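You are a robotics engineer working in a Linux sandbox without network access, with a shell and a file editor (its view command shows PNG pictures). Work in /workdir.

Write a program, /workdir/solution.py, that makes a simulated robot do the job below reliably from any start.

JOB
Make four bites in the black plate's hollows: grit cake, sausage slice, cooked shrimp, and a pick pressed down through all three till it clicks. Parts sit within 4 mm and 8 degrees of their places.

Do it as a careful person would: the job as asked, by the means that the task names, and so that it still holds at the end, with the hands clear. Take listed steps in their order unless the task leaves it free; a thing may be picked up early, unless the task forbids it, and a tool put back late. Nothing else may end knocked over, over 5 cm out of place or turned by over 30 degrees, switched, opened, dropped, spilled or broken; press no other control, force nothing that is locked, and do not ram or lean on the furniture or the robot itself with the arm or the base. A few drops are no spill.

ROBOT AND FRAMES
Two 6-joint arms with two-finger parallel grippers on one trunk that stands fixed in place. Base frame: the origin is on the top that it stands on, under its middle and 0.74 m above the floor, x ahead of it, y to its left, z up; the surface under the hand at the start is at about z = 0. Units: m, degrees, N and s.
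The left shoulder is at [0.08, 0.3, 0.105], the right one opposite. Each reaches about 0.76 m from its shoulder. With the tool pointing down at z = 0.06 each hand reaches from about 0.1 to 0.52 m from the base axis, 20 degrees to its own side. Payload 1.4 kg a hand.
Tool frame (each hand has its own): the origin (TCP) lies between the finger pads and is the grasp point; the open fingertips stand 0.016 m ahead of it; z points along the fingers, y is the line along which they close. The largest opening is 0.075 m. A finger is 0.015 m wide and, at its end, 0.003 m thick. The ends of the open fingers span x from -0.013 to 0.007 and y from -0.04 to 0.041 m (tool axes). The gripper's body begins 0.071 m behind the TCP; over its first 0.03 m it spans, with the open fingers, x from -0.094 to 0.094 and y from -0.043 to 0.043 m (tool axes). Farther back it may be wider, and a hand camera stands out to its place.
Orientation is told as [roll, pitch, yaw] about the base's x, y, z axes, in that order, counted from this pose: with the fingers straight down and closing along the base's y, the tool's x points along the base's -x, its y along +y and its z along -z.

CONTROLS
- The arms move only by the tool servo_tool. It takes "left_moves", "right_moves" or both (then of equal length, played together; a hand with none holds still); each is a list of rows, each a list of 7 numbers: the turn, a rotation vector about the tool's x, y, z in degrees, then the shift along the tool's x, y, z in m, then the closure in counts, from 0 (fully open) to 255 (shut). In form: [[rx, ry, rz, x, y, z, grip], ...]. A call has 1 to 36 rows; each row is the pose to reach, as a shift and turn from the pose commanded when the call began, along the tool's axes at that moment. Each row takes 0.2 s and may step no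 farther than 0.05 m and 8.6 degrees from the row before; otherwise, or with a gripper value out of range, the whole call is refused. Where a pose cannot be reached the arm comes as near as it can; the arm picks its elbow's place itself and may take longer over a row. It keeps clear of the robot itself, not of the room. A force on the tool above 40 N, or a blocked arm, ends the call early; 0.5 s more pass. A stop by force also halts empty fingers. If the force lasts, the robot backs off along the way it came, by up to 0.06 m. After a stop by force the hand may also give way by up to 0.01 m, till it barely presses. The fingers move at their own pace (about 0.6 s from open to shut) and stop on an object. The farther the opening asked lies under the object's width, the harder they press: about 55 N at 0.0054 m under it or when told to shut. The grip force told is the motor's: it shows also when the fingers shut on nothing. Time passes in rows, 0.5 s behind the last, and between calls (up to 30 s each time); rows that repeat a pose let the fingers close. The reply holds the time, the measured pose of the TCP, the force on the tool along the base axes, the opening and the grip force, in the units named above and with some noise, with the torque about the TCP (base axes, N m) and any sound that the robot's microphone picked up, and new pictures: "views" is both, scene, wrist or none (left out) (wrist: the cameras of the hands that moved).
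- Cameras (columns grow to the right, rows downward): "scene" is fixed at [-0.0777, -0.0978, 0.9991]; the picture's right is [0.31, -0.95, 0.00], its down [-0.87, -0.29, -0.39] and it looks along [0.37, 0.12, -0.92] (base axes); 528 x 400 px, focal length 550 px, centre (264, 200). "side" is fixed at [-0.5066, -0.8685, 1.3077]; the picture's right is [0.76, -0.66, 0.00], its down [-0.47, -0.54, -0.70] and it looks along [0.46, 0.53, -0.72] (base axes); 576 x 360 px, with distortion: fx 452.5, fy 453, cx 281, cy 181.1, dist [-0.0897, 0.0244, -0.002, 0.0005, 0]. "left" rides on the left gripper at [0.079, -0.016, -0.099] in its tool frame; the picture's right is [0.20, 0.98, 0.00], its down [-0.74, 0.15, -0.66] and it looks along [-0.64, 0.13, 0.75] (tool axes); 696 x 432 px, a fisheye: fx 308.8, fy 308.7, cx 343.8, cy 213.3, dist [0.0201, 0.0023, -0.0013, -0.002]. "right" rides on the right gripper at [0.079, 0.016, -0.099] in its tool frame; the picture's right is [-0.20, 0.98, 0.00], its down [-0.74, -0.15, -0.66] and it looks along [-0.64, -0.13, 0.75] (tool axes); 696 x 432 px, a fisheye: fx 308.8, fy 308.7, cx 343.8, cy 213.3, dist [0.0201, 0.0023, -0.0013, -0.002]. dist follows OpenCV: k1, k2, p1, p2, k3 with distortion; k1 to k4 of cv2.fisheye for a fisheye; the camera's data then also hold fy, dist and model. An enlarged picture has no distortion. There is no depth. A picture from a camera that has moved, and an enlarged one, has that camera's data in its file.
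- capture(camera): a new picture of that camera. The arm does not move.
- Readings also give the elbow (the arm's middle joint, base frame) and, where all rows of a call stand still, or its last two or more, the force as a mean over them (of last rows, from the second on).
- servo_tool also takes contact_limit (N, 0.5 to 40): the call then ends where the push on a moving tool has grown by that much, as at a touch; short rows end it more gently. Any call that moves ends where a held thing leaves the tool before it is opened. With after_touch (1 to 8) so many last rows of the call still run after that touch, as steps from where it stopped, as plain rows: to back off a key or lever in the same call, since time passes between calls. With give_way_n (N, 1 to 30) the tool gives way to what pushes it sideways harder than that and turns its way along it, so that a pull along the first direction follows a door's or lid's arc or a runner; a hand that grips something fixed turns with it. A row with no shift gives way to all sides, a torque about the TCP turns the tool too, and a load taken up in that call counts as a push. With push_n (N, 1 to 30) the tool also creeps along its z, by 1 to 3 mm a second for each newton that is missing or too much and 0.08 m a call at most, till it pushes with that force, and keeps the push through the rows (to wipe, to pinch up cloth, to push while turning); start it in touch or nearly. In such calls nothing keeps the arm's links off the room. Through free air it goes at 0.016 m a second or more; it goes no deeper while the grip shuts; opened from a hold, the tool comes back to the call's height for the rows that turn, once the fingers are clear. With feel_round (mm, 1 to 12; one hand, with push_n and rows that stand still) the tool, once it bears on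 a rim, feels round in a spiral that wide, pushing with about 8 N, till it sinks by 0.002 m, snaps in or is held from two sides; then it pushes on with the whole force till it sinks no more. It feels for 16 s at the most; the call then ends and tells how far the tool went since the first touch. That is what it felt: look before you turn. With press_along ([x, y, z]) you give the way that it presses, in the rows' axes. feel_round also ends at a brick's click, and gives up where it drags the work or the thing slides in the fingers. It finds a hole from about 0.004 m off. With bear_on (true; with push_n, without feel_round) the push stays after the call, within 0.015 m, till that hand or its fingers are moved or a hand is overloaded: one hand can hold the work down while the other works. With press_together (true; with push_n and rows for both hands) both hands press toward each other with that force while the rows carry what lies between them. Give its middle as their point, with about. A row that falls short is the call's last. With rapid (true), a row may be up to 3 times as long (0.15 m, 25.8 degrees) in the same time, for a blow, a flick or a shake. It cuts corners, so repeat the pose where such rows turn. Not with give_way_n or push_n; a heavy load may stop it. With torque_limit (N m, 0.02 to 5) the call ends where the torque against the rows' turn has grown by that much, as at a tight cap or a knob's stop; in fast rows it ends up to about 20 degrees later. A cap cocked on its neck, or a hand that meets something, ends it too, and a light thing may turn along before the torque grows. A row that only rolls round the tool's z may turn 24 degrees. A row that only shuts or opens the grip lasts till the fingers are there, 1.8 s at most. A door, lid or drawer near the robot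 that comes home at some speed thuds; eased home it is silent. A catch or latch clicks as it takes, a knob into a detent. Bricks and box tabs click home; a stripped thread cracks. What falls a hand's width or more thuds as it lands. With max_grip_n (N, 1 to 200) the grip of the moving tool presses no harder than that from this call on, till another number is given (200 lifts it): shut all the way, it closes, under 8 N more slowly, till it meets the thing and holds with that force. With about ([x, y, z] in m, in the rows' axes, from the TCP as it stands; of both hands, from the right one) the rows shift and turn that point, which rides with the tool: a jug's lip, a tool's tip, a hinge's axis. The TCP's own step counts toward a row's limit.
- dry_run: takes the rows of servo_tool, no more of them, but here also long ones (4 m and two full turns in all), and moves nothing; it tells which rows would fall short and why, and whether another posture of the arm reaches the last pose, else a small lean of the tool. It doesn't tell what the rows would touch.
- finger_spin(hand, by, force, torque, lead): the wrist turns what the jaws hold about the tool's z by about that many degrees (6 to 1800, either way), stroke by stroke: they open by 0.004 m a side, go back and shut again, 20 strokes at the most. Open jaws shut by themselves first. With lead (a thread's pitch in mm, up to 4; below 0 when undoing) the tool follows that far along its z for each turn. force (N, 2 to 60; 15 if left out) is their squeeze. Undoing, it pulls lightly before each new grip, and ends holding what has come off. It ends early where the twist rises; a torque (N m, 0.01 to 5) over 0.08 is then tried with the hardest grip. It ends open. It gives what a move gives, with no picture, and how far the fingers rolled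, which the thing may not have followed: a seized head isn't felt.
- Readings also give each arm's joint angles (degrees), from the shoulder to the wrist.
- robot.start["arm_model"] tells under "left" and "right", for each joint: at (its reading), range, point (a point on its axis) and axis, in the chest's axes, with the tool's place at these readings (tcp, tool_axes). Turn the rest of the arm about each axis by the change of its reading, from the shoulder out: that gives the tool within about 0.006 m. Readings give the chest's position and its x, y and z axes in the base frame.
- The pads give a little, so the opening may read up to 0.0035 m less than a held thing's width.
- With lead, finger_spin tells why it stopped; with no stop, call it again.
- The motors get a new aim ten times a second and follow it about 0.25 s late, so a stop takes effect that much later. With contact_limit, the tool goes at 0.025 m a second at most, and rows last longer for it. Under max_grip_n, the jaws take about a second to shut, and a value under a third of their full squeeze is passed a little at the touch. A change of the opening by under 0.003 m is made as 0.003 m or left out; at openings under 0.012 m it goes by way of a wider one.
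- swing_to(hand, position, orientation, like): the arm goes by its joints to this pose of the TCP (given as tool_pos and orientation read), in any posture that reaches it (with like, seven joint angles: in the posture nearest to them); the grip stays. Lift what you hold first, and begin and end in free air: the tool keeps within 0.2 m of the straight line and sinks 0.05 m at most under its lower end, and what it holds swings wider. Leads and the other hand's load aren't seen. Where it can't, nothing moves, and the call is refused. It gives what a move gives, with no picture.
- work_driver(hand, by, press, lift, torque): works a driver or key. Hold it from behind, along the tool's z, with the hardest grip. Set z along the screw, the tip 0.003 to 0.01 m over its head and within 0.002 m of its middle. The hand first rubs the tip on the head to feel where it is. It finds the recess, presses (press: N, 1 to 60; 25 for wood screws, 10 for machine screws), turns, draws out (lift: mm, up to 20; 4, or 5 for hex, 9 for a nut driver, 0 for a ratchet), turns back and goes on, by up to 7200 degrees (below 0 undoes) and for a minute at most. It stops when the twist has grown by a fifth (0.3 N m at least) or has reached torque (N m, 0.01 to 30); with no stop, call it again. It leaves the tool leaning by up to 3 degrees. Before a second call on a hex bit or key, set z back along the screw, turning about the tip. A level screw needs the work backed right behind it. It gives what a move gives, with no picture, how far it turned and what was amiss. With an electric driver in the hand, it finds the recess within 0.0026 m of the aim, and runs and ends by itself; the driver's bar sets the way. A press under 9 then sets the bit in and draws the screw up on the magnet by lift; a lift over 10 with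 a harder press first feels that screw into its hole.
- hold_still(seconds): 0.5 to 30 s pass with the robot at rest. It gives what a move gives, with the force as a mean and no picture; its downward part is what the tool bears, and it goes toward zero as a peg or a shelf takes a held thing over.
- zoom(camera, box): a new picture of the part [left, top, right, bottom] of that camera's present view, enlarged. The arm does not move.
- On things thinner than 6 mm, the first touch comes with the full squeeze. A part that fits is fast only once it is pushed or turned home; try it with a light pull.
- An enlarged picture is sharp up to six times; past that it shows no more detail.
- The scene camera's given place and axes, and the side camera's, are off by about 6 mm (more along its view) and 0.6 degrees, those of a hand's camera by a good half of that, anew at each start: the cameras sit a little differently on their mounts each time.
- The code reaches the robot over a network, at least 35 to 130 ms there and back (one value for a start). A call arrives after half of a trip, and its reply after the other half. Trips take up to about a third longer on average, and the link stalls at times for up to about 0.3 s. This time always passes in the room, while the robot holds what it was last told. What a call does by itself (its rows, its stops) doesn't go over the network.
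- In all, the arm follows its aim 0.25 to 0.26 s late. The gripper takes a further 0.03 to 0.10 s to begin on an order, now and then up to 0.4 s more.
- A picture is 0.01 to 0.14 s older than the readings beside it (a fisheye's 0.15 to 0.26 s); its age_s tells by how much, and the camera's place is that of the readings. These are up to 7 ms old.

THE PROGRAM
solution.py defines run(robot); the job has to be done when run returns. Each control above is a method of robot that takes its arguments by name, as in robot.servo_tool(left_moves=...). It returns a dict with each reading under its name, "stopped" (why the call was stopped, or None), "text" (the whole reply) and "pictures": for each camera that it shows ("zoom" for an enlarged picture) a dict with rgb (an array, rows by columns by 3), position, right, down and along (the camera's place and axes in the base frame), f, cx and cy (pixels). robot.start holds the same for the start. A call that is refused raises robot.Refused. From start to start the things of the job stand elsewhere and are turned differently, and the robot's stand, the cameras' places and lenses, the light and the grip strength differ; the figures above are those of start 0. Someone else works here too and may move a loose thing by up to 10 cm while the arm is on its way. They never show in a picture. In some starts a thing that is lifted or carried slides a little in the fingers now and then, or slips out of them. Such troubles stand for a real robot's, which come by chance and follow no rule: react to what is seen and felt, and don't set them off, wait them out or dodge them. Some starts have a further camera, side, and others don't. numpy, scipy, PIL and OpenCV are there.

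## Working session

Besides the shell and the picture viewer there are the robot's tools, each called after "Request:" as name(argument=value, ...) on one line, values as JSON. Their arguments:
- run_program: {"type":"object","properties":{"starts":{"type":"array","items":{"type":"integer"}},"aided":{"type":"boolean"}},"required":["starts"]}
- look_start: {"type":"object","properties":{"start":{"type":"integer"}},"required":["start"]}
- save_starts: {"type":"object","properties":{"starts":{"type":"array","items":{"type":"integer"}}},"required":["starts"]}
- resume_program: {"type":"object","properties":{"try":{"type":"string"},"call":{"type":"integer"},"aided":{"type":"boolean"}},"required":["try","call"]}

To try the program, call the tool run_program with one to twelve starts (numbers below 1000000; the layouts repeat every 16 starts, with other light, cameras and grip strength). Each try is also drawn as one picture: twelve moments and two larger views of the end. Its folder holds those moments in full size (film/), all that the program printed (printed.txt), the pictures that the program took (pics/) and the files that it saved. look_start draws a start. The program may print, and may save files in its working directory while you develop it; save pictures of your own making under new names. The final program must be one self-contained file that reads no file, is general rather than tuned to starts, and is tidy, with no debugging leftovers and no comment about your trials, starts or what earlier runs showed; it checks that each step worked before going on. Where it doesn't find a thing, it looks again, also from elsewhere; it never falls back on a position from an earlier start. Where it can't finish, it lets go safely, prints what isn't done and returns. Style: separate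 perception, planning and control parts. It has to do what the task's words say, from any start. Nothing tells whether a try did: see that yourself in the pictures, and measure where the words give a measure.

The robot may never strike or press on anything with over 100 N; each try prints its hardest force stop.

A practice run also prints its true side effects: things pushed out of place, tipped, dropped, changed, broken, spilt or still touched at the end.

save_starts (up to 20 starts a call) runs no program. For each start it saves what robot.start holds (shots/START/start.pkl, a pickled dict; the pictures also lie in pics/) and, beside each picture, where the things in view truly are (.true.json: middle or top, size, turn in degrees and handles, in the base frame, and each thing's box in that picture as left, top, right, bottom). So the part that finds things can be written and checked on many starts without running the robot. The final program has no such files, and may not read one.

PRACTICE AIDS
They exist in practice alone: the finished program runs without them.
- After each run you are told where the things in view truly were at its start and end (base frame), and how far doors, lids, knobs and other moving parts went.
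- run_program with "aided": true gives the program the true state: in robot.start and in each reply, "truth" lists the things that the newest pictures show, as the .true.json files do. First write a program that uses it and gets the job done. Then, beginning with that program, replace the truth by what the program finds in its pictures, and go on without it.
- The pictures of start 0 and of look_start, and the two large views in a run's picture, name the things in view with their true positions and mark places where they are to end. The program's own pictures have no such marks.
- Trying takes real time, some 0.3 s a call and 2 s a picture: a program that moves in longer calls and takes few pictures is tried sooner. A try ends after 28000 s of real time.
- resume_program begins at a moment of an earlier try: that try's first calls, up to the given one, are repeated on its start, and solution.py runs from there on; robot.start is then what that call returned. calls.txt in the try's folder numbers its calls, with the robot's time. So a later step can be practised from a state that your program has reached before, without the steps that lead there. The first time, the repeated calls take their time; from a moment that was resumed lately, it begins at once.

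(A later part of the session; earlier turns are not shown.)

```bash
cd /workdir && echo == 20; grep -E "MOVE|PLACED|LOOSE|SETBACK|NOWAY|TILTED|held|shut|get clear" runs/042_start20/trace.txt | cut -c1-170 | tail -48; echo == 3;  grep -E "MOVE|PLACED|LOOSE|SETBACK|NOWAY|TILTED|held|shut|get clear" runs/042_start3/trace.txt | cut -c1-170 | awk '$1>=190 && $1<=345'
```

```text
== 20
169 254   held grit d(tool) [-0.1 -0.2 -0.1 0.0 0.0 -0.0] sup 0.78 tilt 1.4 grip 3.6 vs true [-3.0 -3.3 0.2] tilt 1
178 269 MOVE grit cake left [0.588 0.109 -0.001] -> 2 cost 1.8 lean 40
182 272 LEFT LOOSE grit cake 2 [-306.9 308.2 -0.7] 
193 292   shut 0.0456 3.0 N
197 296   held grit d(tool) [-0.3 -0.2 -0.4 -0.0 -0.0 0.0] sup 0.80 tilt 1.1 grip 3.7 vs true [-2.3 -1.5 0.2] tilt 1
197 296 NOWAY the grit cake cannot be left as it is held
200 299   held grit d(tool) [0.1 0.4 0.0 -0.0 -0.0 0.0] sup 0.70 tilt 0.6 grip 3.0 vs true [-2.5 -1.5 -0.2] tilt 1
213 321 MOVE grit cake left [0.587 0.108 -0.001] -> 2 cost 2.7 lean 40
217 325 LEFT LOOSE grit cake 2 [-306.4 308.1 -0.6] 
220 329 SETBACK the fingers did not get round a grit cake
240 339 MOVE grit cake left [0.584 0.109 -0.000] -> 2 cost 2.9 lean 44
243 352 LEFT LOOSE grit cake 2 [-308.7 308.3 -1.0] 
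250 364   shut 0.0469 2.6 N
254 368   held grit d(tool) [-0.3 -0.1 -0.4 -0.0 -0.0 0.0] sup 0.89 tilt 1.2 grip 2.7 vs true [-3.6 -1.8 0.5] tilt 1
257 373   held grit d(tool) [0.0 -0.0 -0.1 -0.0 -0.0 0.0] sup 0.89 tilt 0.6 grip 3.0 vs true [-0.8 1.4 1.0] tilt 1
258 375 SETBACK the left arm stopped: stopped in row 2 (left hand): the held thing left the tool; the commanded pose is now the measured one
258 375   get clear holding grit cake opening 0.0469 tool [0.263 -0.170 0.047]
263 381   held grit d(tool) [0.1 -0.0 -0.0 -0.0 -0.0 0.0] sup 0.85 tilt 0.5 grip 2.2 vs true [-1.6 -4.2 0.2] tilt 1
267 389 SETBACK the left arm stopped: stopped in row 2 (left hand): the held thing left the tool; the commanded pose is now the measured one
267 389   get clear holding grit cake opening 0.0469 tool [0.574 0.117 0.022]
271 394 SETBACK the left arm stopped: stopped in row 7 (left hand): the held thing left the tool; the commanded pose is now the measured one
271 394   get clear holding grit cake opening 0.0469 tool [0.547 0.110 0.046]
275 397 SETBACK the left arm stopped: stopped in row 4 (left hand): the held thing left the tool; the commanded pose is now the measured one
275 397   get clear holding grit cake opening 0.0469 tool [0.548 0.120 0.044]
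279 401 SETBACK the left arm stopped: stopped in row 5 (left hand): the held thing left the tool; the commanded pose is now the measured one
279 401   get clear holding grit cake opening 0.0469 tool [0.550 0.130 0.043]
281 403 SETBACK the left arm stopped: stopped in row 3 (left hand): the held thing left the tool; the commanded pose is now the measured one
283 405 SETBACK the left arm stopped: stopped in row 2 (left hand): the held thing left the tool; the commanded pose is now the measured one
285 408 SETBACK the left arm stopped: stopped in row 2 (left hand): the held thing left the tool; the commanded pose is now the measured one
289 412   held grit d(tool) [-0.1 0.6 -0.3 0.0 -0.0 -0.0] sup 0.57 tilt 0.3 grip 2.2 vs true [-3.9 -2.4 0.7] tilt 0
290 413 SETBACK the left arm stopped: stopped in row 3 (left hand): the held thing left the tool; the commanded pose is now the measured one
290 413   get clear holding grit cake opening 0.0469 tool [0.580 0.133 0.041]
294 417 SETBACK the left arm stopped: stopped in row 2 (left hand): the held thing left the tool; the commanded pose is now the measured one
294 417   get clear holding grit cake opening 0.0469 tool [0.579 0.132 0.042]
298 421 SETBACK the left arm stopped: stopped in row 3 (left hand): the held thing left the tool; the commanded pose is now the measured one
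298 421   get clear holding grit cake opening 0.0469 tool [0.574 0.133 0.046]
300 422 SETBACK the left arm stopped: stopped in row 2 (left hand): the held thing left the tool; the commanded pose is now the measured one
302 424 SETBACK the left arm stopped: stopped in row 1 (left hand): the held thing left the tool; the commanded pose is now the measured one
304 426 SETBACK the left arm stopped: stopped in row 1 (left hand): the held thing left the tool; the commanded pose is now the measured one
308 432   held grit d(tool) [0.6 -0.3 0.6 -0.0 -0.0 0.0] sup 0.83 tilt 0.5 grip 2.1 vs true [-4.0 -3.7 2.4] tilt 5
309 433 SETBACK the left arm stopped: stopped in row 2 (left hand): the held thing left the tool; the commanded pose is now the measured one
309 433   get clear holding grit cake opening 0.0469 tool [0.564 0.109 0.038]
311 435 SETBACK the left arm stopped: stopped in row 2 (left hand): the held thing left the tool; the commanded pose is now the measured one
316 440   held grit d(tool) [0.0 -0.1 -0.0 -0.0 -0.0 0.0] sup 0.80 tilt 0.8 grip 2.9 vs true [-3.3 -4.3 2.5] tilt 5
317 441 SETBACK the left arm stopped: stopped in row 2 (left hand): the held thing left the tool; the commanded pose is now the measured one
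317 441   get clear holding grit cake opening 0.0469 tool [0.549 0.103 0.044]
322 444   held grit d(tool) [0.0 -0.0 -0.1 -0.0 -0.0 0.0] sup 0.81 tilt 1.0 grip 2.5 vs true [-3.5 -4.5 2.9] tilt 5
326 452 SETBACK the left arm stopped: stopped in row 2 (left hand): the held thing left the tool; the commanded pose is now the measured one
== 3
192 251 PLACED grit cake 1 [-0.7 -0.4 7.0] 
192 251 MOVE grit cake left [0.067 0.145 0.001] -> 2 cost 1.8 lean 0
196 257 LEFT LOOSE grit cake 2 [-156.9 -122.6 -0.1] 
201 265   shut 0.0457 3.3 N
205 269   held grit d(tool) [0.1 0.1 1.6 0.0 0.0 -0.0] sup 0.91 tilt 0.2 grip 3.7 vs true [0.8 0.6 -1.6] tilt 0
208 273   held grit d(tool) [-0.1 0.0 0.1 0.0 0.0 0.0] sup 0.91 tilt 0.6 grip 3.2 vs true [0.6 0.6 -1.5] tilt 1
213 284 SETBACK the left arm stopped: stopped in row 7 (left hand): the held thing left the tool; the commanded pose is now the measured one
213 284   get clear holding grit cake opening 0.0457 tool [0.198 -0.004 0.033]
218 290   held grit d(tool) [-0.1 -0.1 1.0 0.0 0.0 0.0] sup 0.91 tilt 0.5 grip 3.0 vs true [1.2 0.7 -1.9] tilt 1
221 295 SETBACK the left arm stopped: stopped in row 2 (left hand): the held thing left the tool; the commanded pose is now the measured one
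221 295   get clear holding grit cake opening 0.0457 tool [0.065 0.147 0.037]
226 304   held grit d(tool) [-0.0 -0.0 -0.1 0.0 0.0 0.0] sup 0.91 tilt 1.1 grip 2.8 vs true [0.4 -0.5 -1.0] tilt 1
227 305 SETBACK the left arm stopped: stopped in row 2 (left hand): the held thing left the tool; the commanded pose is now the measured one
227 305   get clear holding grit cake opening 0.0457 tool [0.062 0.143 0.053]
232 315 SETBACK the left arm stopped: stopped in row 4 (left hand): the held thing left the tool; the commanded pose is now the measured one
232 315   get clear holding grit cake opening 0.0457 tool [0.102 0.029 0.191]
237 320   held grit d(tool) [0.3 0.2 3.1 0.0 0.0 -0.0] sup 0.91 tilt 0.2 grip 2.3 vs true [0.7 1.2 -2.6] tilt 1
268 336 MOVE grit cake left [0.066 0.144 -0.001] -> 2 cost 1.0 lean 15
273 353 LEFT LOOSE grit cake 2 [-157.8 -124.0 -0.8] 
278 361   shut 0.0454 3.0 N
282 365   held grit d(tool) [0.1 0.1 0.7 0.0 0.0 -0.0] sup 0.91 tilt 0.4 grip 2.4 vs true [0.8 -0.2 -1.9] tilt 0
285 368   held grit d(tool) [-0.1 0.1 -0.0 -0.0 0.0 0.0] sup 0.91 tilt 0.3 grip 3.1 vs true [0.8 -0.3 -1.3] tilt 0
292 379 PLACED grit cake 2 [-0.6 0.6 7.0] 
292 379 MOVE sausage slice left [0.496 0.332 -0.000] -> 0 cost 0.7 lean 7
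296 390 LEFT LOOSE sausage slice 0 [-164.8 315.6 -0.8] 
302 400   shut 0.0407 1.4 N
307 406   shut 0.0392 5.3 N
311 410   held saus d(tool) [0.2 0.2 0.6 -0.0 -0.0 0.0] sup 0.91 tilt 0.4 grip 5.7 vs true [1.5 1.5 -1.2] tilt 0
313 412 SETBACK the left arm stopped: stopped in row 6 (left hand): the held thing left the tool; the commanded pose is now the measured one
313 412   get clear holding sausage slice opening 0.0389 tool [0.490 0.321 0.178]
318 417   held saus d(tool) [0.4 -0.0 1.5 0.0 0.0 -0.0] sup 0.91 tilt 0.5 grip 3.0 vs true [1.0 1.8 -0.8] tilt 1
```

```bash
cd /workdir && echo == 032_5; grep -E "MOVE|PLACED|LOOSE|SETBACK|NOWAY|TILTED|held|shut|get clear" runs/032_start5/trace.txt | cut -c1-170 | head -60; cat tmp/grips.py
```

```text
== 032_5
115 118 MOVE grit cake left [0.296 0.423 -0.000] -> 2 cost 0.0 lean 7
127 145   shut 0.0452 3.8 N
129 148   held grit d(tool) [0.1 0.2 1.1 0.0 0.0 -0.0] sup 0.89 tilt 0.6 grip 3.9 vs true [-0.5 3.6 -1.3] tilt 1
132 151   held grit d(tool) [0.0 -0.0 1.0 0.0 0.0 -0.0] sup 0.91 tilt 0.6 grip 3.3 vs true [-0.1 1.5 -1.8] tilt 1
139 162 PLACED grit cake 2 [-0.6 -0.5 7.0] 
139 162 MOVE grit cake left [0.394 0.399 -0.000] -> 3 cost 0.0 lean 7
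149 179   shut 0.0452 3.5 N
151 181   held grit d(tool) [-0.1 -0.2 0.3 0.0 0.0 -0.0] sup 0.87 tilt 0.4 grip 3.0 vs true [-0.4 1.3 0.3] tilt 1
154 185   held grit d(tool) [-0.1 0.1 0.3 -0.0 0.0 0.0] sup 0.91 tilt 0.1 grip 3.3 vs true [-0.4 -0.8 -1.1] tilt 0
164 203 PLACED grit cake 3 [-0.2 -0.3 7.1] 
164 203 MOVE grit cake left [0.187 0.366 -0.000] -> 0 cost 0.3 lean 10
174 222   shut 0.0452 3.1 N
176 224   held grit d(tool) [-0.1 -0.1 0.0 0.0 0.0 0.0] sup 0.89 tilt 0.6 grip 2.6 vs true [-1.5 1.0 0.3] tilt 1
179 231   held grit d(tool) [0.2 -0.1 7.3 0.0 -0.0 0.0] sup 0.76 tilt 0.3 grip 6.4 vs true [-2.6 -1.3 2.5] tilt 2
179 231 NOWAY the grit cake sits askew in the fingers
182 237   held grit d(tool) [0.2 -0.2 7.3 -0.0 -0.0 0.0] sup 0.85 tilt 0.3 grip 6.7 vs true [-0.2 1.0 1.9] tilt 2
189 249 MOVE grit cake left [0.186 0.366 -0.002] -> 1 cost 0.6 lean 10
201 267   shut 0.0406 2.4 N
202 269 SETBACK the fingers did not close on a grit cake
229 275 MOVE grit cake left [0.186 0.366 -0.004] -> 1 cost 0.7 lean 0
238 299   shut 0.0437 3.2 N
240 301   held grit d(tool) [-0.4 0.5 -1.6 0.0 0.0 0.0] sup 0.83 tilt 0.4 grip 2.9 vs true [-0.4 4.2 -3.8] tilt 1
243 308   held grit d(tool) [-0.1 0.2 0.3 0.0 0.0 0.0] sup 0.89 tilt 0.4 grip 3.5 vs true [-2.7 0.6 -4.1] tilt 0
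251 322 LEFT LOOSE grit cake 1 [3.1 -0.0 7.0] 
251 322 MOVE grit cake right [0.311 0.121 0.006] -> 1 cost 0.1 lean 15
263 346   shut 0.0445 2.0 N
264 349 SETBACK the right arm stopped: stopped in row 7 (right hand): the held thing left the tool; the commanded pose is now the measured one
264 349   get clear holding grit cake opening 0.0246 tool [0.311 0.119 0.076]
347 446 MOVE grit cake left [0.474 0.533 0.000] -> 0 cost 1.3 lean 10
364 485   shut 0.0441 3.6 N
366 487   held grit d(tool) [-0.1 -0.0 0.8 0.0 0.0 0.0] sup 0.91 tilt 0.3 grip 41.1 vs true [1.4 2.9 -1.6] tilt 0
366 487 NOWAY the grit cake cannot be left as it is held
370 497   held grit d(tool) [0.0 0.1 0.1 0.0 -0.0 0.0] sup 0.91 tilt 1.2 grip 41.1 vs true [1.0 3.1 0.1] tilt 1
383 521 MOVE grit cake left [0.473 0.532 -0.000] -> 0 cost 1.5 lean 15
394 540   shut 0.0468 2.1 N
395 543 SETBACK the left arm stopped: stopped in row 7 (left hand): the held thing left the tool; the commanded pose is now the measured one
395 543   get clear holding grit cake opening 0.0199 tool [0.472 0.527 0.067]
478 638 MOVE grit cake left [0.473 0.532 -0.000] -> 0 cost 2.3 lean 15
490 666   shut 0.0449 3.0 N
492 668   held grit d(tool) [0.1 0.1 0.4 0.0 0.0 -0.0] sup 0.89 tilt 0.5 grip 41.0 vs true [1.3 3.8 -0.7] tilt 0
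495 673   held grit d(tool) [-0.1 -0.1 0.0 0.0 0.0 -0.0] sup 0.83 tilt 1.0 grip 41.0 vs true [-0.8 0.7 -0.2] tilt 1
508 698 PLACED grit cake 0 [0.1 -1.1 7.1] 
508 698 SETBACK no grit cake is to be found
591 791 SETBACK no grit cake is to be found
674 883 SETBACK no grit cake is to be found
757 974 SETBACK no grit cake is to be found
839 1066 SETBACK no grit cake is to be found
import sys,re,glob
import numpy as np
for run in sorted(glob.glob(f'/workdir/runs/{sys.argv[1]}*')):
    out={};kind=None;last=None
    for l in open(run+'/trace.txt'):
        if 'MOVE' in l: kind=l.split()[3][:4]
        if ' shut ' in l and kind!='pick': last=out.setdefault(kind,[]);last.append('%.0f/%.1f'%(float(l.split()[3])*1e3,float(l.split()[4])))
        if 'left the tool' in l: last[-1]+='!!'
    print(run.split('_')[-1],*['%s: %s'%(k,' '.join(v)) for k,v in out.items()],sep=' | ')
```

```bash
cd /workdir && python tmp/grips.py 042; for s in 15 10 13; do echo == $s; grep -E "MOVE|PLACED|SETBACK|NOWAY|TILTED|held|shut|get clear" runs/042_start$s/trace.txt | cut -c1-150 | grep -B4 -A6 SETBACK | head -70; done
```

```text
start0 | grit: 47/2.2 46/3.8 46/2.7 46/4.0 46/2.8 44/5.0 | saus: 39/6.0 40/3.6 39/5.2 40/3.6 40/2.9 39/3.5 40/3.5 39/4.6 40/3.6 | shri: 39/4.2 40/2.1 40/1.4 40/2.4 38/5.9 39/4.8
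start1 | grit: 46/2.9 47/2.5 46/4.3 43/5.3 47/2.7 | saus: 39/4.8 38/6.4 37/6.7 40/5.0 41/1.0 38/6.7 38/1.6 38/1.6 36/6.7 38/4.2 39/4.3 | shri: 39/5.1 39/3.9 40/1.9 39/2.8 39/3.9
start10 | grit: 46/3.0 46/3.6 46/3.9 46/3.5 46/3.5 43/5.9 46/3.3 | saus: 38/5.1 39/3.0 38/4.1 40/4.0 39/6.3 39/2.5 | shri: 40/2.0 39/2.9 39/4.1 40/2.1 40/1.4 35/5.6 35/3.5 36/1.9 35/3.7 39/3.0 39/3.7
start11 | grit: 46/2.7 46/3.6 46/3.5 46/3.2 46/3.1 | saus: 40/5.5 40/2.6 39/5.0 | shri: 39/3.1
start12 | grit: 46/3.5 46/3.4 46/2.1 45/3.4 46/2.9 47/2.9 | saus: 39/5.8 39/5.4 41/1.6 41/3.0 39/6.0 39/3.7 39/3.6 40/5.8 | shri: 39/4.2 40/2.6 39/2.7 39/4.0 39/4.1 39/4.9 39/4.2 39/4.6
start13 | grit: 46/2.7 46/3.7 46/3.5 46/3.9!! 46/3.0 46/4.0 | saus: 40/3.1 40/3.7 37/6.1 39/6.0 39/5.5 38/3.8 39/4.7 | shri: 39/2.4 39/3.3 40/2.4 40/1.2 39/2.1 40/2.1 39/3.1 39/3.8 40/1.9 39/2.9
start15 | grit: 47/3.0 47/3.1 46/3.6 46/3.9 | saus: 41/1.9 40/2.8 39/4.1 38/3.5 39/3.6 38/5.1 | shri: 40/2.0 40/1.0 34/6.5 35/0.9 35/1.5 33/5.3 39/4.1 39/3.0 39/2.8 39/3.8 34/3.9
start18 | grit: 46/3.0 46/1.8 48/2.1 46/3.0 46/2.5 45/3.2 | saus: 38/5.9 39/3.0 39/5.0 39/4.8 | shri: 39/3.7 40/1.6 39/2.2 39/3.2 39/4.0
start20 | grit: 44/5.3 44/4.5 46/3.6 46/3.5 46/3.0 47/2.6!!!!!!!!!!!!!!!!!!!!!!!!!!!!!!!!!!!!
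start3 | grit: 46/3.5 46/1.8 45/3.7 46/3.3 46/3.3!!!!!!!! 45/3.0 | saus: 41/1.4 39/5.3!! 39/5.9 38/3.1 39/4.5 39/1.4 38/6.1 39/4.4 40/4.6 | shri: 39/3.2 39/2.4 40/2.3 39/2.6 40/2.4 39/2.6
start4 | grit: 44/3.7 44/4.0 47/1.8 46/2.8 46/3.3
start5 | grit: 46/2.5 47/2.3 45/3.6 45/3.6 | saus: 41/2.6 41/1.5 39/6.3 39/5.0 39/5.8 39/3.8!! 41/1.0 41/2.1 41/3.8 40/5.9 39/6.1 40/5.4 39/5.3 39/2.5 37/6.2 36/6.1 | shri: 40/2.4 39/3.2
== 15
365 387 MOVE shrimp left [0.373 0.181 0.004] -> 0 cost 0.1 lean 7
374 402   shut 0.0398 2.0 N
379 409   shut 0.0405 1.0 N
384 416   shut 0.0337 6.5 N
389 422 SETBACK the shrimp has left the fingers
389 422   get clear holding shrimp opening 0.0337 tool [0.371 0.187 0.065]
421 430 MOVE shrimp left [0.373 0.181 0.004] -> 0 cost 0.8 lean 22
431 454   shut 0.0350 0.9 N
436 461   shut 0.0354 1.5 N
441 468   shut 0.0330 5.3 N
444 471 SETBACK the fingers did not close on a shrimp
473 478 MOVE shrimp left [0.379 0.248 0.004] -> 0 cost 0.5 lean 7
482 503   shut 0.0388 4.1 N
486 507   held shri d(tool) [-0.0 0.1 -0.4 -0.1 0.1 -0.8] sup 0.66 tilt 0.2 grip 4.6 vs true [1.7 0.7 0.1] tilt 0 yaw 0
489 513   held shri d(tool) [0.2 0.1 0.2 0.0 0.3 0.4] sup 0.64 tilt 0.2 grip 4.4 vs true [-0.7 0.3 -0.2] tilt 0 yaw 0
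497 526 PLACED shrimp 0 [-0.8 -0.2 37.0] 0.5
497 526 MOVE pick left [0.328 -0.174 0.005] -> 0 cost 0.9 lean 35
--
685 834   held shri d(tool) [0.0 0.6 -0.2 0.0 0.2 0.1] sup 0.82 tilt 0.4 grip 3.1 vs true [1.9 -0.1 0.5] tilt 0 yaw -0
688 841   held shri d(tool) [0.7 0.1 -0.6 0.1 -0.0 0.1] sup 0.66 tilt 0.4 grip 3.2 vs true [-0.6 -1.6 1.3] tilt 0 yaw -1
697 856 PLACED shrimp 3 [0.1 0.0 37.0] 0.1
697 856 MOVE shrimp left [0.372 0.174 0.004] -> 2 cost 1.9 lean nan
703 869 SETBACK a shrimp is no longer where it was
808 966 MOVE shrimp left [0.372 0.174 0.004] -> 2 cost 2.4 lean 15
818 989   shut 0.0340 3.9 N
822 993   held shri d(tool) [-0.6 0.5 -0.7 -1.5 1.2 -5.4] sup 0.61 tilt 1.4 grip 3.5 vs true [0.0 -1.0 0.2] tilt 0 yaw 4
825 997   held shri d(tool) [0.1 -0.2 0.1 -0.4 -0.0 -1.1] sup 0.66 tilt 0.6 grip 4.2 vs true [1.4 -0.6 0.1] tilt 1 yaw 5
836 1015 PLACED shrimp 2 [-0.2 0.7 37.0] -1.3
836 1015 MOVE pick right [0.374 -0.166 0.005] -> 3 cost 0.0 lean 15
== 10
71 102 MOVE grit cake right [0.105 0.052 -0.000] -> 3 cost 0.1 lean 7
82 128   shut 0.0458 3.0 N
86 132   held grit d(tool) [0.3 -0.1 1.0 -0.0 0.0 0.0] sup 0.91 tilt 0.6 grip 3.3 vs true [-1.3 -0.6 0.3] tilt 1
89 135   held grit d(tool) [-0.1 0.1 0.3 -0.0 0.0 0.0] sup 0.91 tilt 0.1 grip 3.3 vs true [71.5 24.9 -1.0] tilt 0
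89 135 SETBACK the plate is not where it was
89 135   get clear holding grit cake opening 0.0458 tool [0.295 -0.025 0.073]
93 140   held grit d(tool) [-0.1 0.0 0.2 -0.0 0.0 0.0] sup 0.91 tilt 0.6 grip 3.1 vs true [70.2 25.9 -0.3] tilt 1
122 165 MOVE grit cake left [0.191 0.189 -0.000] -> 1 cost 0.1 lean 7
132 190   shut 0.0458 3.6 N
136 195   held grit d(tool) [0.0 -0.1 0.7 0.0 0.0 -0.0] sup 0.91 tilt 0.1 grip 3.3 vs true [-1.1 1.1 -1.1] tilt 0
139 198   held grit d(tool) [-0.1 -0.1 0.1 0.0 0.0 -0.0] sup 0.91 tilt 0.1 grip 3.1 vs true [0.5 -0.2 -0.4] tilt 0
--
232 342 MOVE grit cake left [0.590 0.372 -0.000] -> 3 cost 1.9 lean 40
243 362   shut 0.0430 5.9 N
247 366   held grit d(tool) [0.4 0.7 0.2 -0.0 -0.0 0.0] sup 0.78 tilt 0.5 grip 5.1 vs true [6.4 -11.6 8.3] tilt 1
250 372   held grit d(tool) [-0.2 -0.1 -0.3 -0.0 -0.0 0.0] sup 0.91 tilt 0.9 grip 5.4 vs true [1.5 0.6 -0.0] tilt 1
263 395 SETBACK a grit cake is no longer where it was
340 488 MOVE grit cake left [0.320 -0.094 0.007] -> 3 cost 0.4 lean 15
352 515   shut 0.0457 3.3 N
356 519   held grit d(tool) [-0.0 -0.3 0.6 0.0 0.0 -0.0] sup 0.91 tilt 0.1 grip 3.6 vs true [-2.2 -0.9 -0.2] tilt 0
359 521   held grit d(tool) [-0.1 0.0 0.1 0.0 0.0 -0.0] sup 0.91 tilt 0.4 grip 3.8 vs true [-2.3 -2.1 0.3] tilt 0
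368 536 PLACED grit cake 3 [0.3 -1.5 7.0] 
368 536 MOVE sausage slice left [0.357 0.431 -0.000] -> 0 cost 0.3 lean 7
377 553   shut 0.0384 5.1 N
382 560 SETBACK the sausage slice has left the fingers
382 560   get clear holding sausage slice opening 0.0383 tool [0.359 0.430 0.061]
404 567 MOVE sausage slice left [0.357 0.431 -0.000] -> 0 cost 0.5 lean 7
415 594   shut 0.0394 3.0 N
419 598   held saus d(tool) [0.1 0.2 -0.2 -0.0 -0.0 -0.0] sup 0.83 tilt 0.3 grip 3.3 vs true [0.0 2.1 -1.4] tilt 0
422 602   held saus d(tool) [0.0 0.1 0.2 0.0 0.0 -0.0] sup 0.89 tilt 0.8 grip 3.6 vs true [0.2 0.7 -0.4] tilt 1
429 613 PLACED sausage slice 0 [-0.3 0.5 27.0] 
--
536 780   held saus d(tool) [0.1 -0.0 -0.1 0.0 -0.0 0.0] sup 0.85 tilt 0.5 grip 5.1 vs true [0.8 -1.4 1.0] tilt 1
545 795 PLACED sausage slice 3 [-0.6 -1.1 27.0] 
545 795 MOVE sausage slice left [0.482 0.360 -0.000] -> 1 cost 0.6 lean 15
561 830   shut 0.0390 6.3 N
566 836 SETBACK the sausage slice has left the fingers
566 836   get clear holding sausage slice opening 0.0390 tool [0.478 0.362 0.063]
583 846 MOVE sausage slice left [0.482 0.360 -0.000] -> 1 cost 0.9 lean 15
592 867   shut 0.0388 2.5 N
596 871   held saus d(tool) [-0.2 -0.1 -0.5 0.0 0.0 -0.0] sup 0.91 tilt 0.6 grip 2.8 vs true [1.9 -1.5 2.5] tilt 1
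599 874   held saus d(tool) [0.0 -0.0 -0.1 0.0 -0.0 -0.0] sup 0.81 tilt 0.3 grip 2.6 vs true [0.2 0.3 1.0] tilt 0
607 888 PLACED sausage slice 1 [-0.5 1.7 27.0] 
--
631 923 MOVE shrimp right [0.443 0.075 0.004] -> 3 cost 1.9 lean 35
646 956   shut 0.0398 2.1 N
651 963   shut 0.0400 1.4 N
656 971   shut 0.0348 5.6 N
661 978 SETBACK the shrimp has left the fingers
661 978   get clear holding shrimp opening 0.0328 tool [0.442 0.070 0.064]
707 1017 MOVE shrimp right [0.444 0.077 0.004] -> 3 cost 2.6 lean 29
716 1038   shut 0.0353 3.5 N
720 1042   held shri d(tool) [-0.4 0.7 -0.1 -2.3 0.7 -4.0] sup 0.56 tilt 0.6 grip 3.8 vs true [0.1 0.6 0.1] tilt 0 yaw 2
723 1047   held shri d(tool) [-0.1 0.6 -0.2 -6.3 1.0 -11.0] sup 0.56 tilt 0.9 grip 3.3 vs true [0.0 -0.5 1.7] tilt 1 yaw 14
730 1059 MOVE shrimp right [0.320 -0.099 0.037] -> 3 cost 0.8 lean 15
== 13
133 193   held grit d(tool) [-0.0 0.1 -0.1 -0.0 0.0 0.0] sup 0.85 tilt 0.3 grip 3.3 vs true [-0.5 0.2 0.1] tilt 1
140 203 MOVE grit cake right [0.198 0.144 -0.000] -> 3 cost 0.2 lean 15
151 228   shut 0.0460 3.9 N
155 232   held grit d(tool) [0.1 0.1 0.3 -0.0 0.0 0.0] sup 0.89 tilt 0.4 grip 3.2 vs true [-0.9 0.0 -0.9] tilt 0
157 235 SETBACK the right arm stopped: stopped in row 9 (right hand): the held thing left the tool; the commanded pose is now the measured one
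157 235   get clear holding grit cake opening 0.0460 tool [0.323 -0.120 0.090]
162 240   held grit d(tool) [0.4 0.0 1.4 -0.0 0.0 0.0] sup 0.89 tilt 0.1 grip 3.0 vs true [-1.0 -0.8 -0.8] tilt 0
194 270 MOVE grit cake right [0.198 0.144 -0.000] -> 3 cost 0.4 lean 15
204 295   shut 0.0456 3.0 N
208 299   held grit d(tool) [0.1 0.1 0.5 -0.0 0.0 0.0] sup 0.89 tilt 0.2 grip 2.6 vs true [-0.1 0.1 -0.4] tilt 0
211 304   held grit d(tool) [-0.0 -0.0 -0.1 -0.0 0.0 0.0] sup 0.89 tilt 0.2 grip 3.1 vs true [0.2 0.9 -0.4] tilt 0
--
373 568   held pick d(tool) [-0.2 0.4 -0.2 -0.3 0.1 0.1] sup 0.90 tilt 0.5 grip 32.1 vs true [-0.7 0.2 -0.0] tilt 0
382 582 PLACED pick 0 [1.4 -0.3 11.0] 
385 587 MOVE sausage slice right [0.173 -0.070 0.000] -> 3 cost 0.3 lean 0
394 602   shut 0.0374 6.1 N
399 609 SETBACK the sausage slice has left the fingers
399 609   get clear holding sausage slice opening 0.0355 tool [0.174 -0.071 0.062]
418 622 MOVE sausage slice left [0.305 0.130 -0.000] -> 1 cost 0.2 lean 15
429 650   shut 0.0386 6.0 N
434 657 SETBACK the sausage slice has left the fingers
434 657   get clear holding sausage slice opening 0.0386 tool [0.300 0.132 0.061]
452 666 MOVE sausage slice right [0.233 -0.383 0.000] -> 1 cost 0.3 lean 7
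461 685   shut 0.0386 5.5 N
465 689   held saus d(tool) [0.4 0.1 1.1 0.0 -0.0 -0.0] sup 0.91 tilt 0.3 grip 5.0 vs true [1.8 0.7 -1.6] tilt 0
468 693   held saus d(tool) [0.0 -0.0 -0.0 0.0 0.0 -0.0] sup 0.91 tilt 0.4 grip 5.3 vs true [0.6 0.8 -1.4] tilt 1
475 704 PLACED sausage slice 1 [0.1 -0.3 27.0] 
```

```bash
cd /workdir && python tmp/grips.py 032; ls -t dev tmp/*.py | head -60; for r in runs/03[3-9]* runs/04[01]*; do echo "== $r $(wc -l < $r/printed.txt)"; head -c 700 $r/printed.txt; done | cut -c1-260 | head -90
```

```text
start10 | grit: 47/2.8 47/3.0 45/3.6 46/3.7 | saus: 38/4.3 | shri: 40/1.8!! 35/5.7!! 39/2.6 37/3.9 38/4.1 39/3.0 39/3.2
start11 | grit: 44/3.9 47/2.5 47/2.3 45/3.6 | saus: 40/5.5 40/4.7 39/4.6 | shri: 38/3.5 38/3.8
start13 | grit: 46/2.6 47/2.6 45/3.7 44/3.7 | saus: 39/6.6 38/5.7 39/3.4 40/2.4 40/4.5 39/4.8 | shri: 39/3.0 39/3.6 37/5.7 35/6.4 36/2.5 39/2.7 39/2.9
start14 | grit: 44/3.5 45/3.2 47/2.7 45/3.7 | saus: 40/3.1 40/4.9 41/3.0 39/2.4 | shri: 39/4.9 39/4.5 39/3.2 39/2.3
start15 | grit: 47/2.8 43/5.5 45/3.2 46/4.3 | saus: 40/2.8 39/5.6 0/8.8 39/1.9 40/2.7 41/1.6 38/5.5 | shri: 40/2.4 39/2.0 39/1.8 39/4.5
start2 | grit: 45/4.6 45/5.1 44/5.3 44/5.0 | saus: 40/3.0 40/2.9 40/1.5 40/3.1 38/6.0 | shri: 39/3.7 40/2.0 39/4.0 39/2.0
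start3 | grit: 45/3.8 47/2.9 46/2.3
start5 | grit: 45/3.8 45/3.5 45/3.1 41/2.4 44/3.2 44/2.0!! 44/3.6 47/2.1!! 45/3.0
start6 | grit: 47/2.4 46/3.4 46/2.8 45/4.1 | saus: 40/3.9 39/5.9 40/5.5 39/4.0 | shri: 40/1.9 38/4.5 38/3.5 38/4.4 40/1.5
start7 | grit: 44/5.8 47/2.6 47/2.9 44/5.3 | saus: 38/5.4 38/3.5 39/4.8 40/4.1 | shri: 39/3.8 39/4.0 39/3.2 40/1.8 39/3.5
start8 | grit: 45/4.6 46/4.1 44/5.5 45/3.8 | saus: 40/5.3 41/1.9 39/3.3 40/2.2 | shri: 39/3.3 39/2.6 39/3.8 39/2.1 38/3.6
start9 | grit: 47/3.1 48/2.9 47/2.8 47/3.4 | saus: 40/4.2 38/3.5 40/2.5 40/3.9 | shri: 39/2.4 40/2.5 40/2.3 39/3.1 39/4.2 39/4.1
tmp/fall1.py
tmp/plan9.py
tmp/plan7.py
tmp/plan8.py
tmp/edit3.py
tmp/near3.py
tmp/plan6.py
tmp/plan5.py
tmp/plan2.py
tmp/near2.py
tmp/near.py
tmp/exp_near.py
tmp/pz.py
tmp/slide_exp.py
tmp/grips.py
tmp/slides.py
tmp/edit2.py
tmp/edit1.py
tmp/d2_job_old.py
tmp/st.py
tmp/squash.py
tmp/takes.py
tmp/jac.py
tmp/mounts.py
tmp/recal.py
tmp/dr.py
tmp/gripx.py
tmp/pk3.py
tmp/pk2.py
tmp/rel1.py
tmp/held1.py
tmp/dry2.py
tmp/tail.py
tmp/sq.py
tmp/plan4.py
tmp/plan.py
tmp/ov.py
tmp/dry.py
tmp/run.py
tmp/plan3.py
tmp/card.py
tmp/pk1.py
tmp/sh2.py
tmp/sh1.py
tmp/views.py
tmp/cal5.py
tmp/t2.py
tmp/cal4.py
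tmp/cal3.py
tmp/cal2.py
tmp/cal1.py
tmp/fing4.py
tmp/fing3.py
tmp/fing2.py
tmp/fing.py
tmp/t.py
tmp/fit2.py
tmp/fit1.py
tmp/grid.py
tmp/mont.py
== runs/033_start5 16
start 0.0452 2.7
224.1 [0.191 0.363 0.062] open 0.0452 grip 3.5 None None
225.3 [0.134 0.372 0.066] open 0.0452 grip 2.6 None None
226.1 [0.134 0.372 0.066] open 0.0452 grip 2.4 None None
227.4 [0.184 0.363 0.062] open 0.0452 grip 3.0 None None
228.6 [0.245 0.36  0.065] open 0.0452 grip 3.6 None None
229.9 [0.196 0.368 0.065] open 0.0452 grip 3.3 None None
231.1 [0.137 0.37  0.067] open 0.0452 grip 3.8 None None
232.4 [0.186 0.363 0.065] open 0.0449 grip 2.5 None None
233.6 [0.244 0.363 0.064] open 0.0449 grip 2.7 None None
234.8 [0.197 0.368 0.064] open 0.0449 grip 2.4 None None
236.1 [0.135 0.371 0.068] open 0.0449 grip 2.9 None None
237.3 [0.186 0.363 0.064] open 0.0449 grip 2.5 None None== runs/034_start5 12
start 0.0452 2.7
224.1 open 0.0452 grip 3.5 below 13.9 tilt 0 None None
246.8 open 0.0449 grip 2.4 below 14.3 tilt 10 None None
249.8 open 0.0452 grip 3.2 below 15.1 tilt 2 None None
255.6 open 0.0449 grip 2.9 below 14.8 tilt 15 None None
258.6 open 0.0452 grip 3.1 below 16.7 tilt 8 None None
264.4 open 0.0449 grip 2.7 below 15.0 tilt 18 None None
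267.4 open 0.0452 grip 2.8 below 17.3 tilt 13 None None
272.9 open 0.0449 grip 2.1 below 15.7 tilt 20 None None
275.5 open 0.0452 grip 2.7 below 18.0 tilt 17 None None
280.3 open 0.0441 grip 3.5 below 19.0 tilt 20 None None
end 280.3
== runs/035_start5 13
start 0.0452 2.7
3.0 0 3.0 44.1/3.3 44.1/2.9 | 44.1/3.5 44.1/3.8 44.1/3.8 44.1/3.3 44.1/3.7
3.0 0.001 3.0 44.5/2.9 44.5/3.0 | 44.5/3.2 44.5/3.1 44.5/3.4 44.5/2.9 44.5/3.1
3.0 0.002 3.0 44.5/3.0 44.1/3.1 | 44.1/3.5 44.1/3.6 44.1/3.2 44.1/3.5 44.1/3.1
3.0 0.003 3.0 44.1/3.8 44.1/4.0 | 44.1/3.8 44.1/3.4 44.1/3.4 44.1/3.7 44.1/3.5
3.0 0 200 44.9/3.0 44.9/3.0 | 44.9/3.1 44.9/2.7 44.9/2.8 44.9/3.1 44.9/2.6
3.0 0.001 200 44.1/3.5 44.1/2.9 | 44.1/3.8 44.1/3.7 44.1/3.8 44.1/4.0 44.1/3.4
2.0 0 2.0 44.5/2.4 44.5/3.7 | 44.5/3.3 44.5/3.8 44.5/3.7 44.5/3.1 44.5/3.1
2.0 0.001 2.0 48.0/1.7 48.0/1.9 | 47.6/1.7 48.0/2.3 48.0/1.6 47.6/1.6 48.0/2.3
2.0 0.002 2.0 46.0/1.9 46.0/1.2 | 46.0/2.2 46.0/1.5 46.0/2.0 46== runs/036_start5 11
start 0.0452 3.2 [0.9, -15.5, 51.8]
346.0 [0.3102 0.1125 0.0365] open 0.0452 grip 4.0 [0.316, 0.113, 0.017] tilt 0 None None
346.9 [0.3097 0.1112 0.0399] open 0.0452 grip 3.5 [0.315, 0.112, 0.02] tilt 0 None None
348.0 [0.31   0.1115 0.0483] open 0.0452 grip 3.9 [0.315, 0.112, 0.028] tilt 0 None None
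349.0 [0.3097 0.1104 0.054 ] open 0.0452 grip 3.3 [0.315, 0.112, 0.034] tilt 0 None None
349.9 [0.3106 0.1122 0.0655] open 0.0452 grip 3.5 [0.316, 0.113, 0.046] tilt 0 None None
350.9 [0.3107 0.111  0.0714] open 0.0452 grip 3.1 [0.316, 0.113, 0.052] tilt 0 None None
351.9 [0.3108 0.1117 0.0782] open 0.0452 grip 3.4 [0.316, 0.113, 0.059] tilt 0 None None
352.9 [0.3105 0.1107 0.0866] open 0.0452 g== runs/037_start5 12
start left 0.0452 2.7
45.6/2.3 45.6/2.9 |3 45.6/2.5 45.6/3.1 |4 41.7/6.5 41.7/5.9 |5 41.7/6.3 41.7/6.3
44.9/2.6 45.2/2.7 |3 45.2/2.7 45.2/2.5 |4 45.2/2.4 45.2/2.3 |5 41.3/9.4 41.0/7.2
44.9/2.5 44.9/2.6 |3 44.9/2.5 44.9/3.0 |4 44.9/2.6 44.9/2.5 |5 42.1/16.3 40.6/7.6
47.2/1.8 47.2/1.1 |3 42.9/4.5 42.9/3.9 |4 42.9/4.3 42.9/4.2 |5 42.9/4.7 42.9/3.6
44.1/3.0 44.1/2.4 |3 44.1/2.9 44.1/3.4 |4 44.1/3.2 44.1/3.1 |5 44.1/3.5 44.1/2.9
46.4/0.9 46.4/1.4 |3 42.1/5.0 42.1/4.7 |4 42.1/5.2 42.1/5.1 |5 42.1/5.3 42.1/4.4
pos 45.2/2.7 45.2/1.9 | 44.9/3.6! 44.9/2.3 44.9/2.4 [-0.2 -0.4  0.2]
pos 47.2/1.4 47.2/1.4 | 44.5/3.4! 44.5/2.7 44.5/3.3 [-0.1 -0.1  0.2]
pos 45.6/1.6 45.6/1.6 | 44.5/3.8! 44.5/3.4! 44.1/2.8 == runs/038_start5 14
start left 0.0452 2.7
5 1 44.9/4.7 44.5/2.9 44.5/3.4 44.5/4.0 44.5/3.0 [ 0.1 -0.2 -0.1]
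5 1 44.9/5.1 43.3/1.5! 43.3/1.3 43.3/1.4 43.3/1.4 [-0.3 -0.7 -0.2]
5 4 42.9/1.4 42.9/1.3 42.9/1.9 42.9/1.4 42.9/1.6 [0.  0.  0.1]
5 4 42.9/3.7 42.5/1.7 42.5/1.8 42.5/1.9 42.5/1.2 [0.  0.1 0. ]
7 1 42.9/1.5! 42.9/1.7 42.9/2.0 42.9/1.1 42.9/1.0 [ 0.  -0.2  0. ]
7 1 42.9/1.6 42.9/1.1 42.9/1.2 42.9/0.9 42.9/1.5 [0.  0.1 0.1]
7 4 42.5/1.5 42.5/1.9 42.5/0.9 42.5/1.8 42.5/1.4 [-0.1 -0.1  0. ]
7 4 42.5/1.7 42.5/1.4 42.5/1.2 42.5/1.5 42.5/1.0 [0. 0. 0.]
200 1 41.7/5.2! 44.1/1.5 44.1/0.5 44.1/0.5 44.1/0.7 [ 0.  -0.1  0.2]
200 1 42.5/1.8! 42.1/0.8 42.1/1.5 42.1/2.0 42.1/1.5 [0. 0. 0.]
200 4 43.7/0.8! 43.7/1.3 43.7/0== runs/039_start14 14
start left 0.0396 2.9
5 1 38.5/15.4 37.4/10.0! 37.4/9.5 37.4/10.2 37.4/10.2 [ 0.1 -3.2  0.2]
5 1 38.5/14.9 37.4/10.1! 37.4/9.8 37.4/9.8 37.4/10.0 [ 0.1  0.1 -0.1]
5 4 39.1/4.2 39.1/3.8 39.1/4.5 39.1/3.8 39.1/4.1 [ 0.  -0.1  0. ]
5 4 37.3/10.4! 37.3/10.8 37.3/10.3 37.3/10.5 37.3/10.9 [0. 0. 0.]
7 1 38.2/7.5 38.2/7.0 38.2/7.2 38.2/6.8 38.2/7.3 [ 0.  -0.1  0. ]
7 1 38.6/5.1 38.6/5.4 38.6/5.8 38.6/5.0 38.6/5.1 [ 0.  -0.2  0. ]
7 4 38.9/15.3 38.3/0.1! 38.3/0.1 38.3/0.1 38.3/0.0 [ 0.  -0.2  0. ]
7 4 39.4/0.1 39.4/0.1 39.4/0.1 39.4/0.1 39.4/0.1 [ 0.  -0.1  0. ]
200 1 38.3/0.0 38.3/0.0 38.3/0.1 38.3/0.1 38.3/0.1 [0. 0. 0.]
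200 1 38.3/0.1 38.3/0.1 38.3/0.1 38.3/0.0 38.3/0.0 [0.1 0.  0. ]
200 4 37.6/0== runs/040_start14 14
start left 0.0386 4.5
5 1 38.0/6.7 38.0/7.0! 38.0/6.8 38.0/6.6 38.0/6.6 [1.1 2.4 0.3]
5 1 37.4/0.1! 37.4/0.0 37.4/0.1 37.4/0.1 37.4/0.1 [ 0.1 -0.4  0.1]
5 4 38.5/0.0 38.5/0.0 38.5/0.0 38.5/0.0 38.5/0.0 [0.  0.1 0. ]
5 4 36.5/0.1 36.5/0.0 36.5/0.0 36.5/0.1 36.5/0.1 [-0.1 -0.1  0. ]
7 1 39.5/0.2 39.5/0.1 39.5/0.2 39.5/0.0 39.5/0.1 [0.  0.1 0. ]
7 1 39.5/0.1 39.5/0.1 39.5/0.0 39.5/0.0 39.5/0.2 [0.  0.1 0. ]
7 4 38.5/0.0 38.5/0.1 38.5/0.1 38.5/0.1 38.5/0.0 [0. 0. 0.]
7 4 36.7/0.0 36.7/0.1 36.7/0.2 36.7/0.1 36.7/0.1 [0. 0. 0.]
200 1 37.7/0.0 37.7/0.1 37.7/0.1 37.7/0.0 37.7/0.0 [0. 0. 0.]
```

```bash
cd /workdir && cat runs/035_start5/printed.txt; tail -32 runs/035_start5/solution.py; cat runs/037_start5/printed.txt; tail -42 runs/037_start5/solution.py; tail -30 runs/039_start14/solution.py
```

```text
start 0.0452 2.7
3.0 0 3.0 44.1/3.3 44.1/2.9 | 44.1/3.5 44.1/3.8 44.1/3.8 44.1/3.3 44.1/3.7
3.0 0.001 3.0 44.5/2.9 44.5/3.0 | 44.5/3.2 44.5/3.1 44.5/3.4 44.5/2.9 44.5/3.1
3.0 0.002 3.0 44.5/3.0 44.1/3.1 | 44.1/3.5 44.1/3.6 44.1/3.2 44.1/3.5 44.1/3.1
3.0 0.003 3.0 44.1/3.8 44.1/4.0 | 44.1/3.8 44.1/3.4 44.1/3.4 44.1/3.7 44.1/3.5
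3.0 0 200 44.9/3.0 44.9/3.0 | 44.9/3.1 44.9/2.7 44.9/2.8 44.9/3.1 44.9/2.6
3.0 0.001 200 44.1/3.5 44.1/2.9 | 44.1/3.8 44.1/3.7 44.1/3.8 44.1/4.0 44.1/3.4
2.0 0 2.0 44.5/2.4 44.5/3.7 | 44.5/3.3 44.5/3.8 44.5/3.7 44.5/3.1 44.5/3.1
2.0 0.001 2.0 48.0/1.7 48.0/1.9 | 47.6/1.7 48.0/2.3 48.0/1.6 47.6/1.6 48.0/2.3
2.0 0.002 2.0 46.0/1.9 46.0/1.2 | 46.0/2.2 46.0/1.5 46.0/2.0 46.0/2.6 46.0/2.8
2.0 0.003 2.0 50.3/1.5 49.9/1.2 | 50.3/1.9 50.3/1.9 50.3/1.5 50.3/2.0 50.3/2.4
2.0 0 200 47.6/2.1 47.6/2.4 | 47.6/2.5 47.6/1.9 47.6/1.1 47.6/1.9 47.6/1.9
2.0 0.001 200 49.9/2.2 49.9/1.3 | 49.5/2.1! 49.1/1.4 49.1/1.2 49.1/1.3 49.1/1.8
import numpy as np
def run(robot):
    s=robot.start;arm='left'
    o=s[arm+'_opening'];print('start',o,s[arm+'_grasp_force'])
    C=lambda o:int(round((0.075-o)/0.075*255))
    def go(zs,c,**k):
        r=robot.servo_tool(**{arm+'_moves':[[0,0,0,0,0,float(z),c] for z in zs]},**k)
        go.o=r[arm+'_opening']
        return '%.1f/%.1f%s'%(go.o*1e3,r[arm+'_grasp_force'],'!' if r['stopped'] else '')
    for F in (3.0,2.0):
      for less,lim in ((0,F),(0.001,F),(0.002,F),(0.003,F),(0,200),(0.001,200)):
        go([0,0,0],C(0.066));a=[go([0]*6,255,max_grip_n=F),go([0],255)]
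        c=C(go.o-less)
        a+=['|',go([0],c,max_grip_n=lim),go([0],c),go([-0.002,-0.004,-0.004],c),go([0.002,0.004,0.004],c),go([0],c)]
        print(F,less,lim,*a)
    go([0,0,0],C(0.066));robot.zoom(camera=arm,box=[194,4,494,304])
start left 0.0452 2.7
45.6/2.3 45.6/2.9 |3 45.6/2.5 45.6/3.1 |4 41.7/6.5 41.7/5.9 |5 41.7/6.3 41.7/6.3
44.9/2.6 45.2/2.7 |3 45.2/2.7 45.2/2.5 |4 45.2/2.4 45.2/2.3 |5 41.3/9.4 41.0/7.2
44.9/2.5 44.9/2.6 |3 44.9/2.5 44.9/3.0 |4 44.9/2.6 44.9/2.5 |5 42.1/16.3 40.6/7.6
47.2/1.8 47.2/1.1 |3 42.9/4.5 42.9/3.9 |4 42.9/4.3 42.9/4.2 |5 42.9/4.7 42.9/3.6
44.1/3.0 44.1/2.4 |3 44.1/2.9 44.1/3.4 |4 44.1/3.2 44.1/3.1 |5 44.1/3.5 44.1/2.9
46.4/0.9 46.4/1.4 |3 42.1/5.0 42.1/4.7 |4 42.1/5.2 42.1/5.1 |5 42.1/5.3 42.1/4.4
pos 45.2/2.7 45.2/1.9 | 44.9/3.6! 44.9/2.3 44.9/2.4 [-0.2 -0.4  0.2]
pos 47.2/1.4 47.2/1.4 | 44.5/3.4! 44.5/2.7 44.5/3.3 [-0.1 -0.1  0.2]
pos 45.6/1.6 45.6/1.6 | 44.5/3.8! 44.5/3.4! 44.1/2.8 [ 0.  -0.1  0.1]
pos 45.2/2.7 45.2/2.5 | 44.5/3.4! 44.5/2.9 44.5/3.0 [ 0.  -0.1  0. ]
pos 43.3/4.1 43.3/3.6 | 43.3/3.8 43.3/4.1 43.3/3.7 [0. 0. 0.]
import numpy as np
def run(robot):
    s=robot.start;arm=min(('left','right'),key=lambda a:s[a+'_tool_pos'][2])
    o=s[arm+'_opening'];print('start',arm,o,s[arm+'_grasp_force'])
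    C=lambda o:int(round((0.075-o)/0.075*255))
    def go(n,c,**k):
        r=robot.servo_tool(**{arm+'_moves':[[0,0,0,0,0,0,c]]*n},**k)
        go.o=r[arm+'_opening'];go.p=np.array(r[arm+'_tool_pos'])
        return '%.1f/%.1f%s'%(go.o*1e3,r[arm+'_grasp_force'],'!' if r['stopped'] else '')
    for rep in range(6):
        go(3,C(o+0.02));a=[go(6,255,max_grip_n=2),go(1,255)]
        for F in (3,4,5):
            a+=['|%d'%F,go(1,255,max_grip_n=F),go(1,255)]
        print(*a)
    pinch=0.044 if o>0.043 else 0.038
    for rep in range(5):
        go(3,C(o+0.02));a=[go(6,255,max_grip_n=1.5),go(1,255)];p=go.p
        a+=['|',go(1,C(pinch),max_grip_n=7 if rep%2 else 200),go(1,C(pinch)),go(1,C(pinch))]
        print('pos',*a,np.round((go.p-p)*1e3,1))
    go(3,C(o+0.02));robot.zoom(camera=arm,box=[194,4,494,304])
import numpy as np
def run(robot):
    s=robot.start;arm=min(('left','right'),key=lambda a:s[a+'_tool_pos'][2])
    o=s[arm+'_opening'];print('start',arm,o,s[arm+'_grasp_force'])
    C=lambda o:int(round((0.075-o)/0.075*255))
    def go(cs,**k):
        r=robot.servo_tool(**{arm+'_moves':[[0,0,0,0,0,0,C(c)] for c in cs]},**k)
        go.o=r[arm+'_opening'];go.p=np.array(r[arm+'_tool_pos'])
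        return '%.1f/%.1f%s'%(go.o*1e3,r[arm+'_grasp_force'],'!' if r['stopped'] else '')
    pinch=0.0435 if o>0.043 else 0.038
    for lim in (5,7,200):
        for cs in ([0],[0],[0.0105,0.007,0.0035,0],[0.0105,0.007,0.0035,0]):
            go([pinch+0.02]*2);p=go.p
            print(lim,len(cs),go(pinch+np.array(cs),max_grip_n=lim),*[go([pinch]) for _ in range(4)],np.round((go.p-p)*1e3,1))
    print(go([pinch+0.02]*2),go([pinch+0.012]),go([pinch+0.012]));robot.zoom(camera=arm,box=[194,4,494,304])
```

```bash
cd /workdir && sed -n '262,302p' runs/042_start1/calls.txt | tr '\n' ';'; grep -E "^(26[6-9]|27[01]|29[2-9]|300) " runs/042_start1/trace.txt | cut -c1-120; grep -n "PLAY_TO" src/c*.py | head -3
cat > solution.py <<'EOF'
import numpy as np
def run(robot):
    s=robot.start;arm=min(('left','right'),key=lambda a:s[a+'_tool_pos'][2])
    o=s[arm+'_opening'];print('start',arm,o,s[arm+'_grasp_force'])
    C=lambda o:int(round((0.075-o)/0.075*255))
    def go(n,c,**k):
        r=robot.servo_tool(**{arm+'_moves':[[0,0,0,0,0,0,c]]*n},**k)
        go.o=r[arm+'_opening'];go.f=r[arm+'_grasp_force']
        return '%.1f/%.1f%s'%(go.o*1e3,go.f,'!' if r['stopped'] else '')
    W=0.048
    print(go(5,255,max_grip_n=1.0))
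    W=go.o
    for lim in (1.0,):
      for rep in range(3):
        for k in range(0,14):
            c=C(W+0.007)-k
            print(lim,c,go(3,c),go(5,255,max_grip_n=lim),go(1,255),go(1,255))
    go(3,C(W+0.015))
EOF
```

```text
262 320.9 s zoom;263 323.6 s servo_tool;264 324.0 s dry_run;265 329.8 s servo_tool;266 329.8 s zoom;267 329.9 s dry_run;268 332.3 s servo_tool;269 334.2 s servo_tool;270 337.2 s servo_tool;271 338.0 s servo_tool;272 339.0 s hold_still;273 340.1 s hold_still;274 342.0 s servo_tool;275 342.1 s zoom;276 342.5 s dry_run;277 349.3 s servo_tool;278 349.3 s zoom;279 351.8 s servo_tool;280 353.8 s servo_tool;281 355.9 s servo_tool;282 357.3 s servo_tool;283 359.2 s servo_tool;284 360.4 s servo_tool;285 360.4 s zoom;286 362.1 s dry_run;287 366.4 s servo_tool;288 370.8 s servo_tool;289 371.9 s servo_tool;290 372.0 s dry_run;291 377.1 s servo_tool;292 377.2 s zoom;293 377.4 s dry_run;294 379.8 s servo_tool;295 381.7 s servo_tool;296 383.7 s servo_tool;297 385.6 s servo_tool;298 387.6 s servo_tool;299 390.6 s servo_tool;300 391.4 s servo_tool;301 392.4 s hold_still;302 393.5 s hold_still;266 330   measure saus [0.470 0.243 0.000] d [3.1 3.3 0.4 0.0] sup 0.85 cand 0.92 vs true [-2.5 -0.3 -0.0] tilt 0
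266 330 LEFT LOOSE sausage slice 0 [-220.5 194.2 -0.0] 
268 332   settle [0.7 -0.9 -0.2 0.0 -0.1 0.1] calls 1
269 334   settle [-0.6 -0.0 -0.1 -0.1 0.2 0.3] calls 1
271 338   shut 0.0389 4.8 N
292 377   measure shri [0.424 -0.209 0.004] d [1.8 -0.4 -0.0 -0.7] sup 0.81 cand 0.88 vs true [-1.2 2.7 0.6] tilt 0 yaw 
292 377 LEFT LOOSE shrimp 0 [233.3 163.9 4.6] -181.7
294 380   settle [-0.3 0.3 -0.8 0.1 0.2 0.0] calls 1
298 388   settle [0.3 0.6 0.4 0.1 -0.0 0.0] calls 4
300 391   shut 0.0386 5.1 N
src/c4_moves.py:8:PLAY_TO_TAKE, PLAY_TO_LEAVE = 0.018, 0.012  # of the open fingers
src/c4_moves.py:69:        leaving = [posture_costs(space, world.goal(kind, hollow) @ grips(kind), kind, PLAY_TO_LEAVE) for hollow in lacking]
src/c4_moves.py:71:            taking = posture_costs(world.space(arm.kinematics, part), part.pose @ grips(kind), kind, PLAY_TO_TAKE)
```

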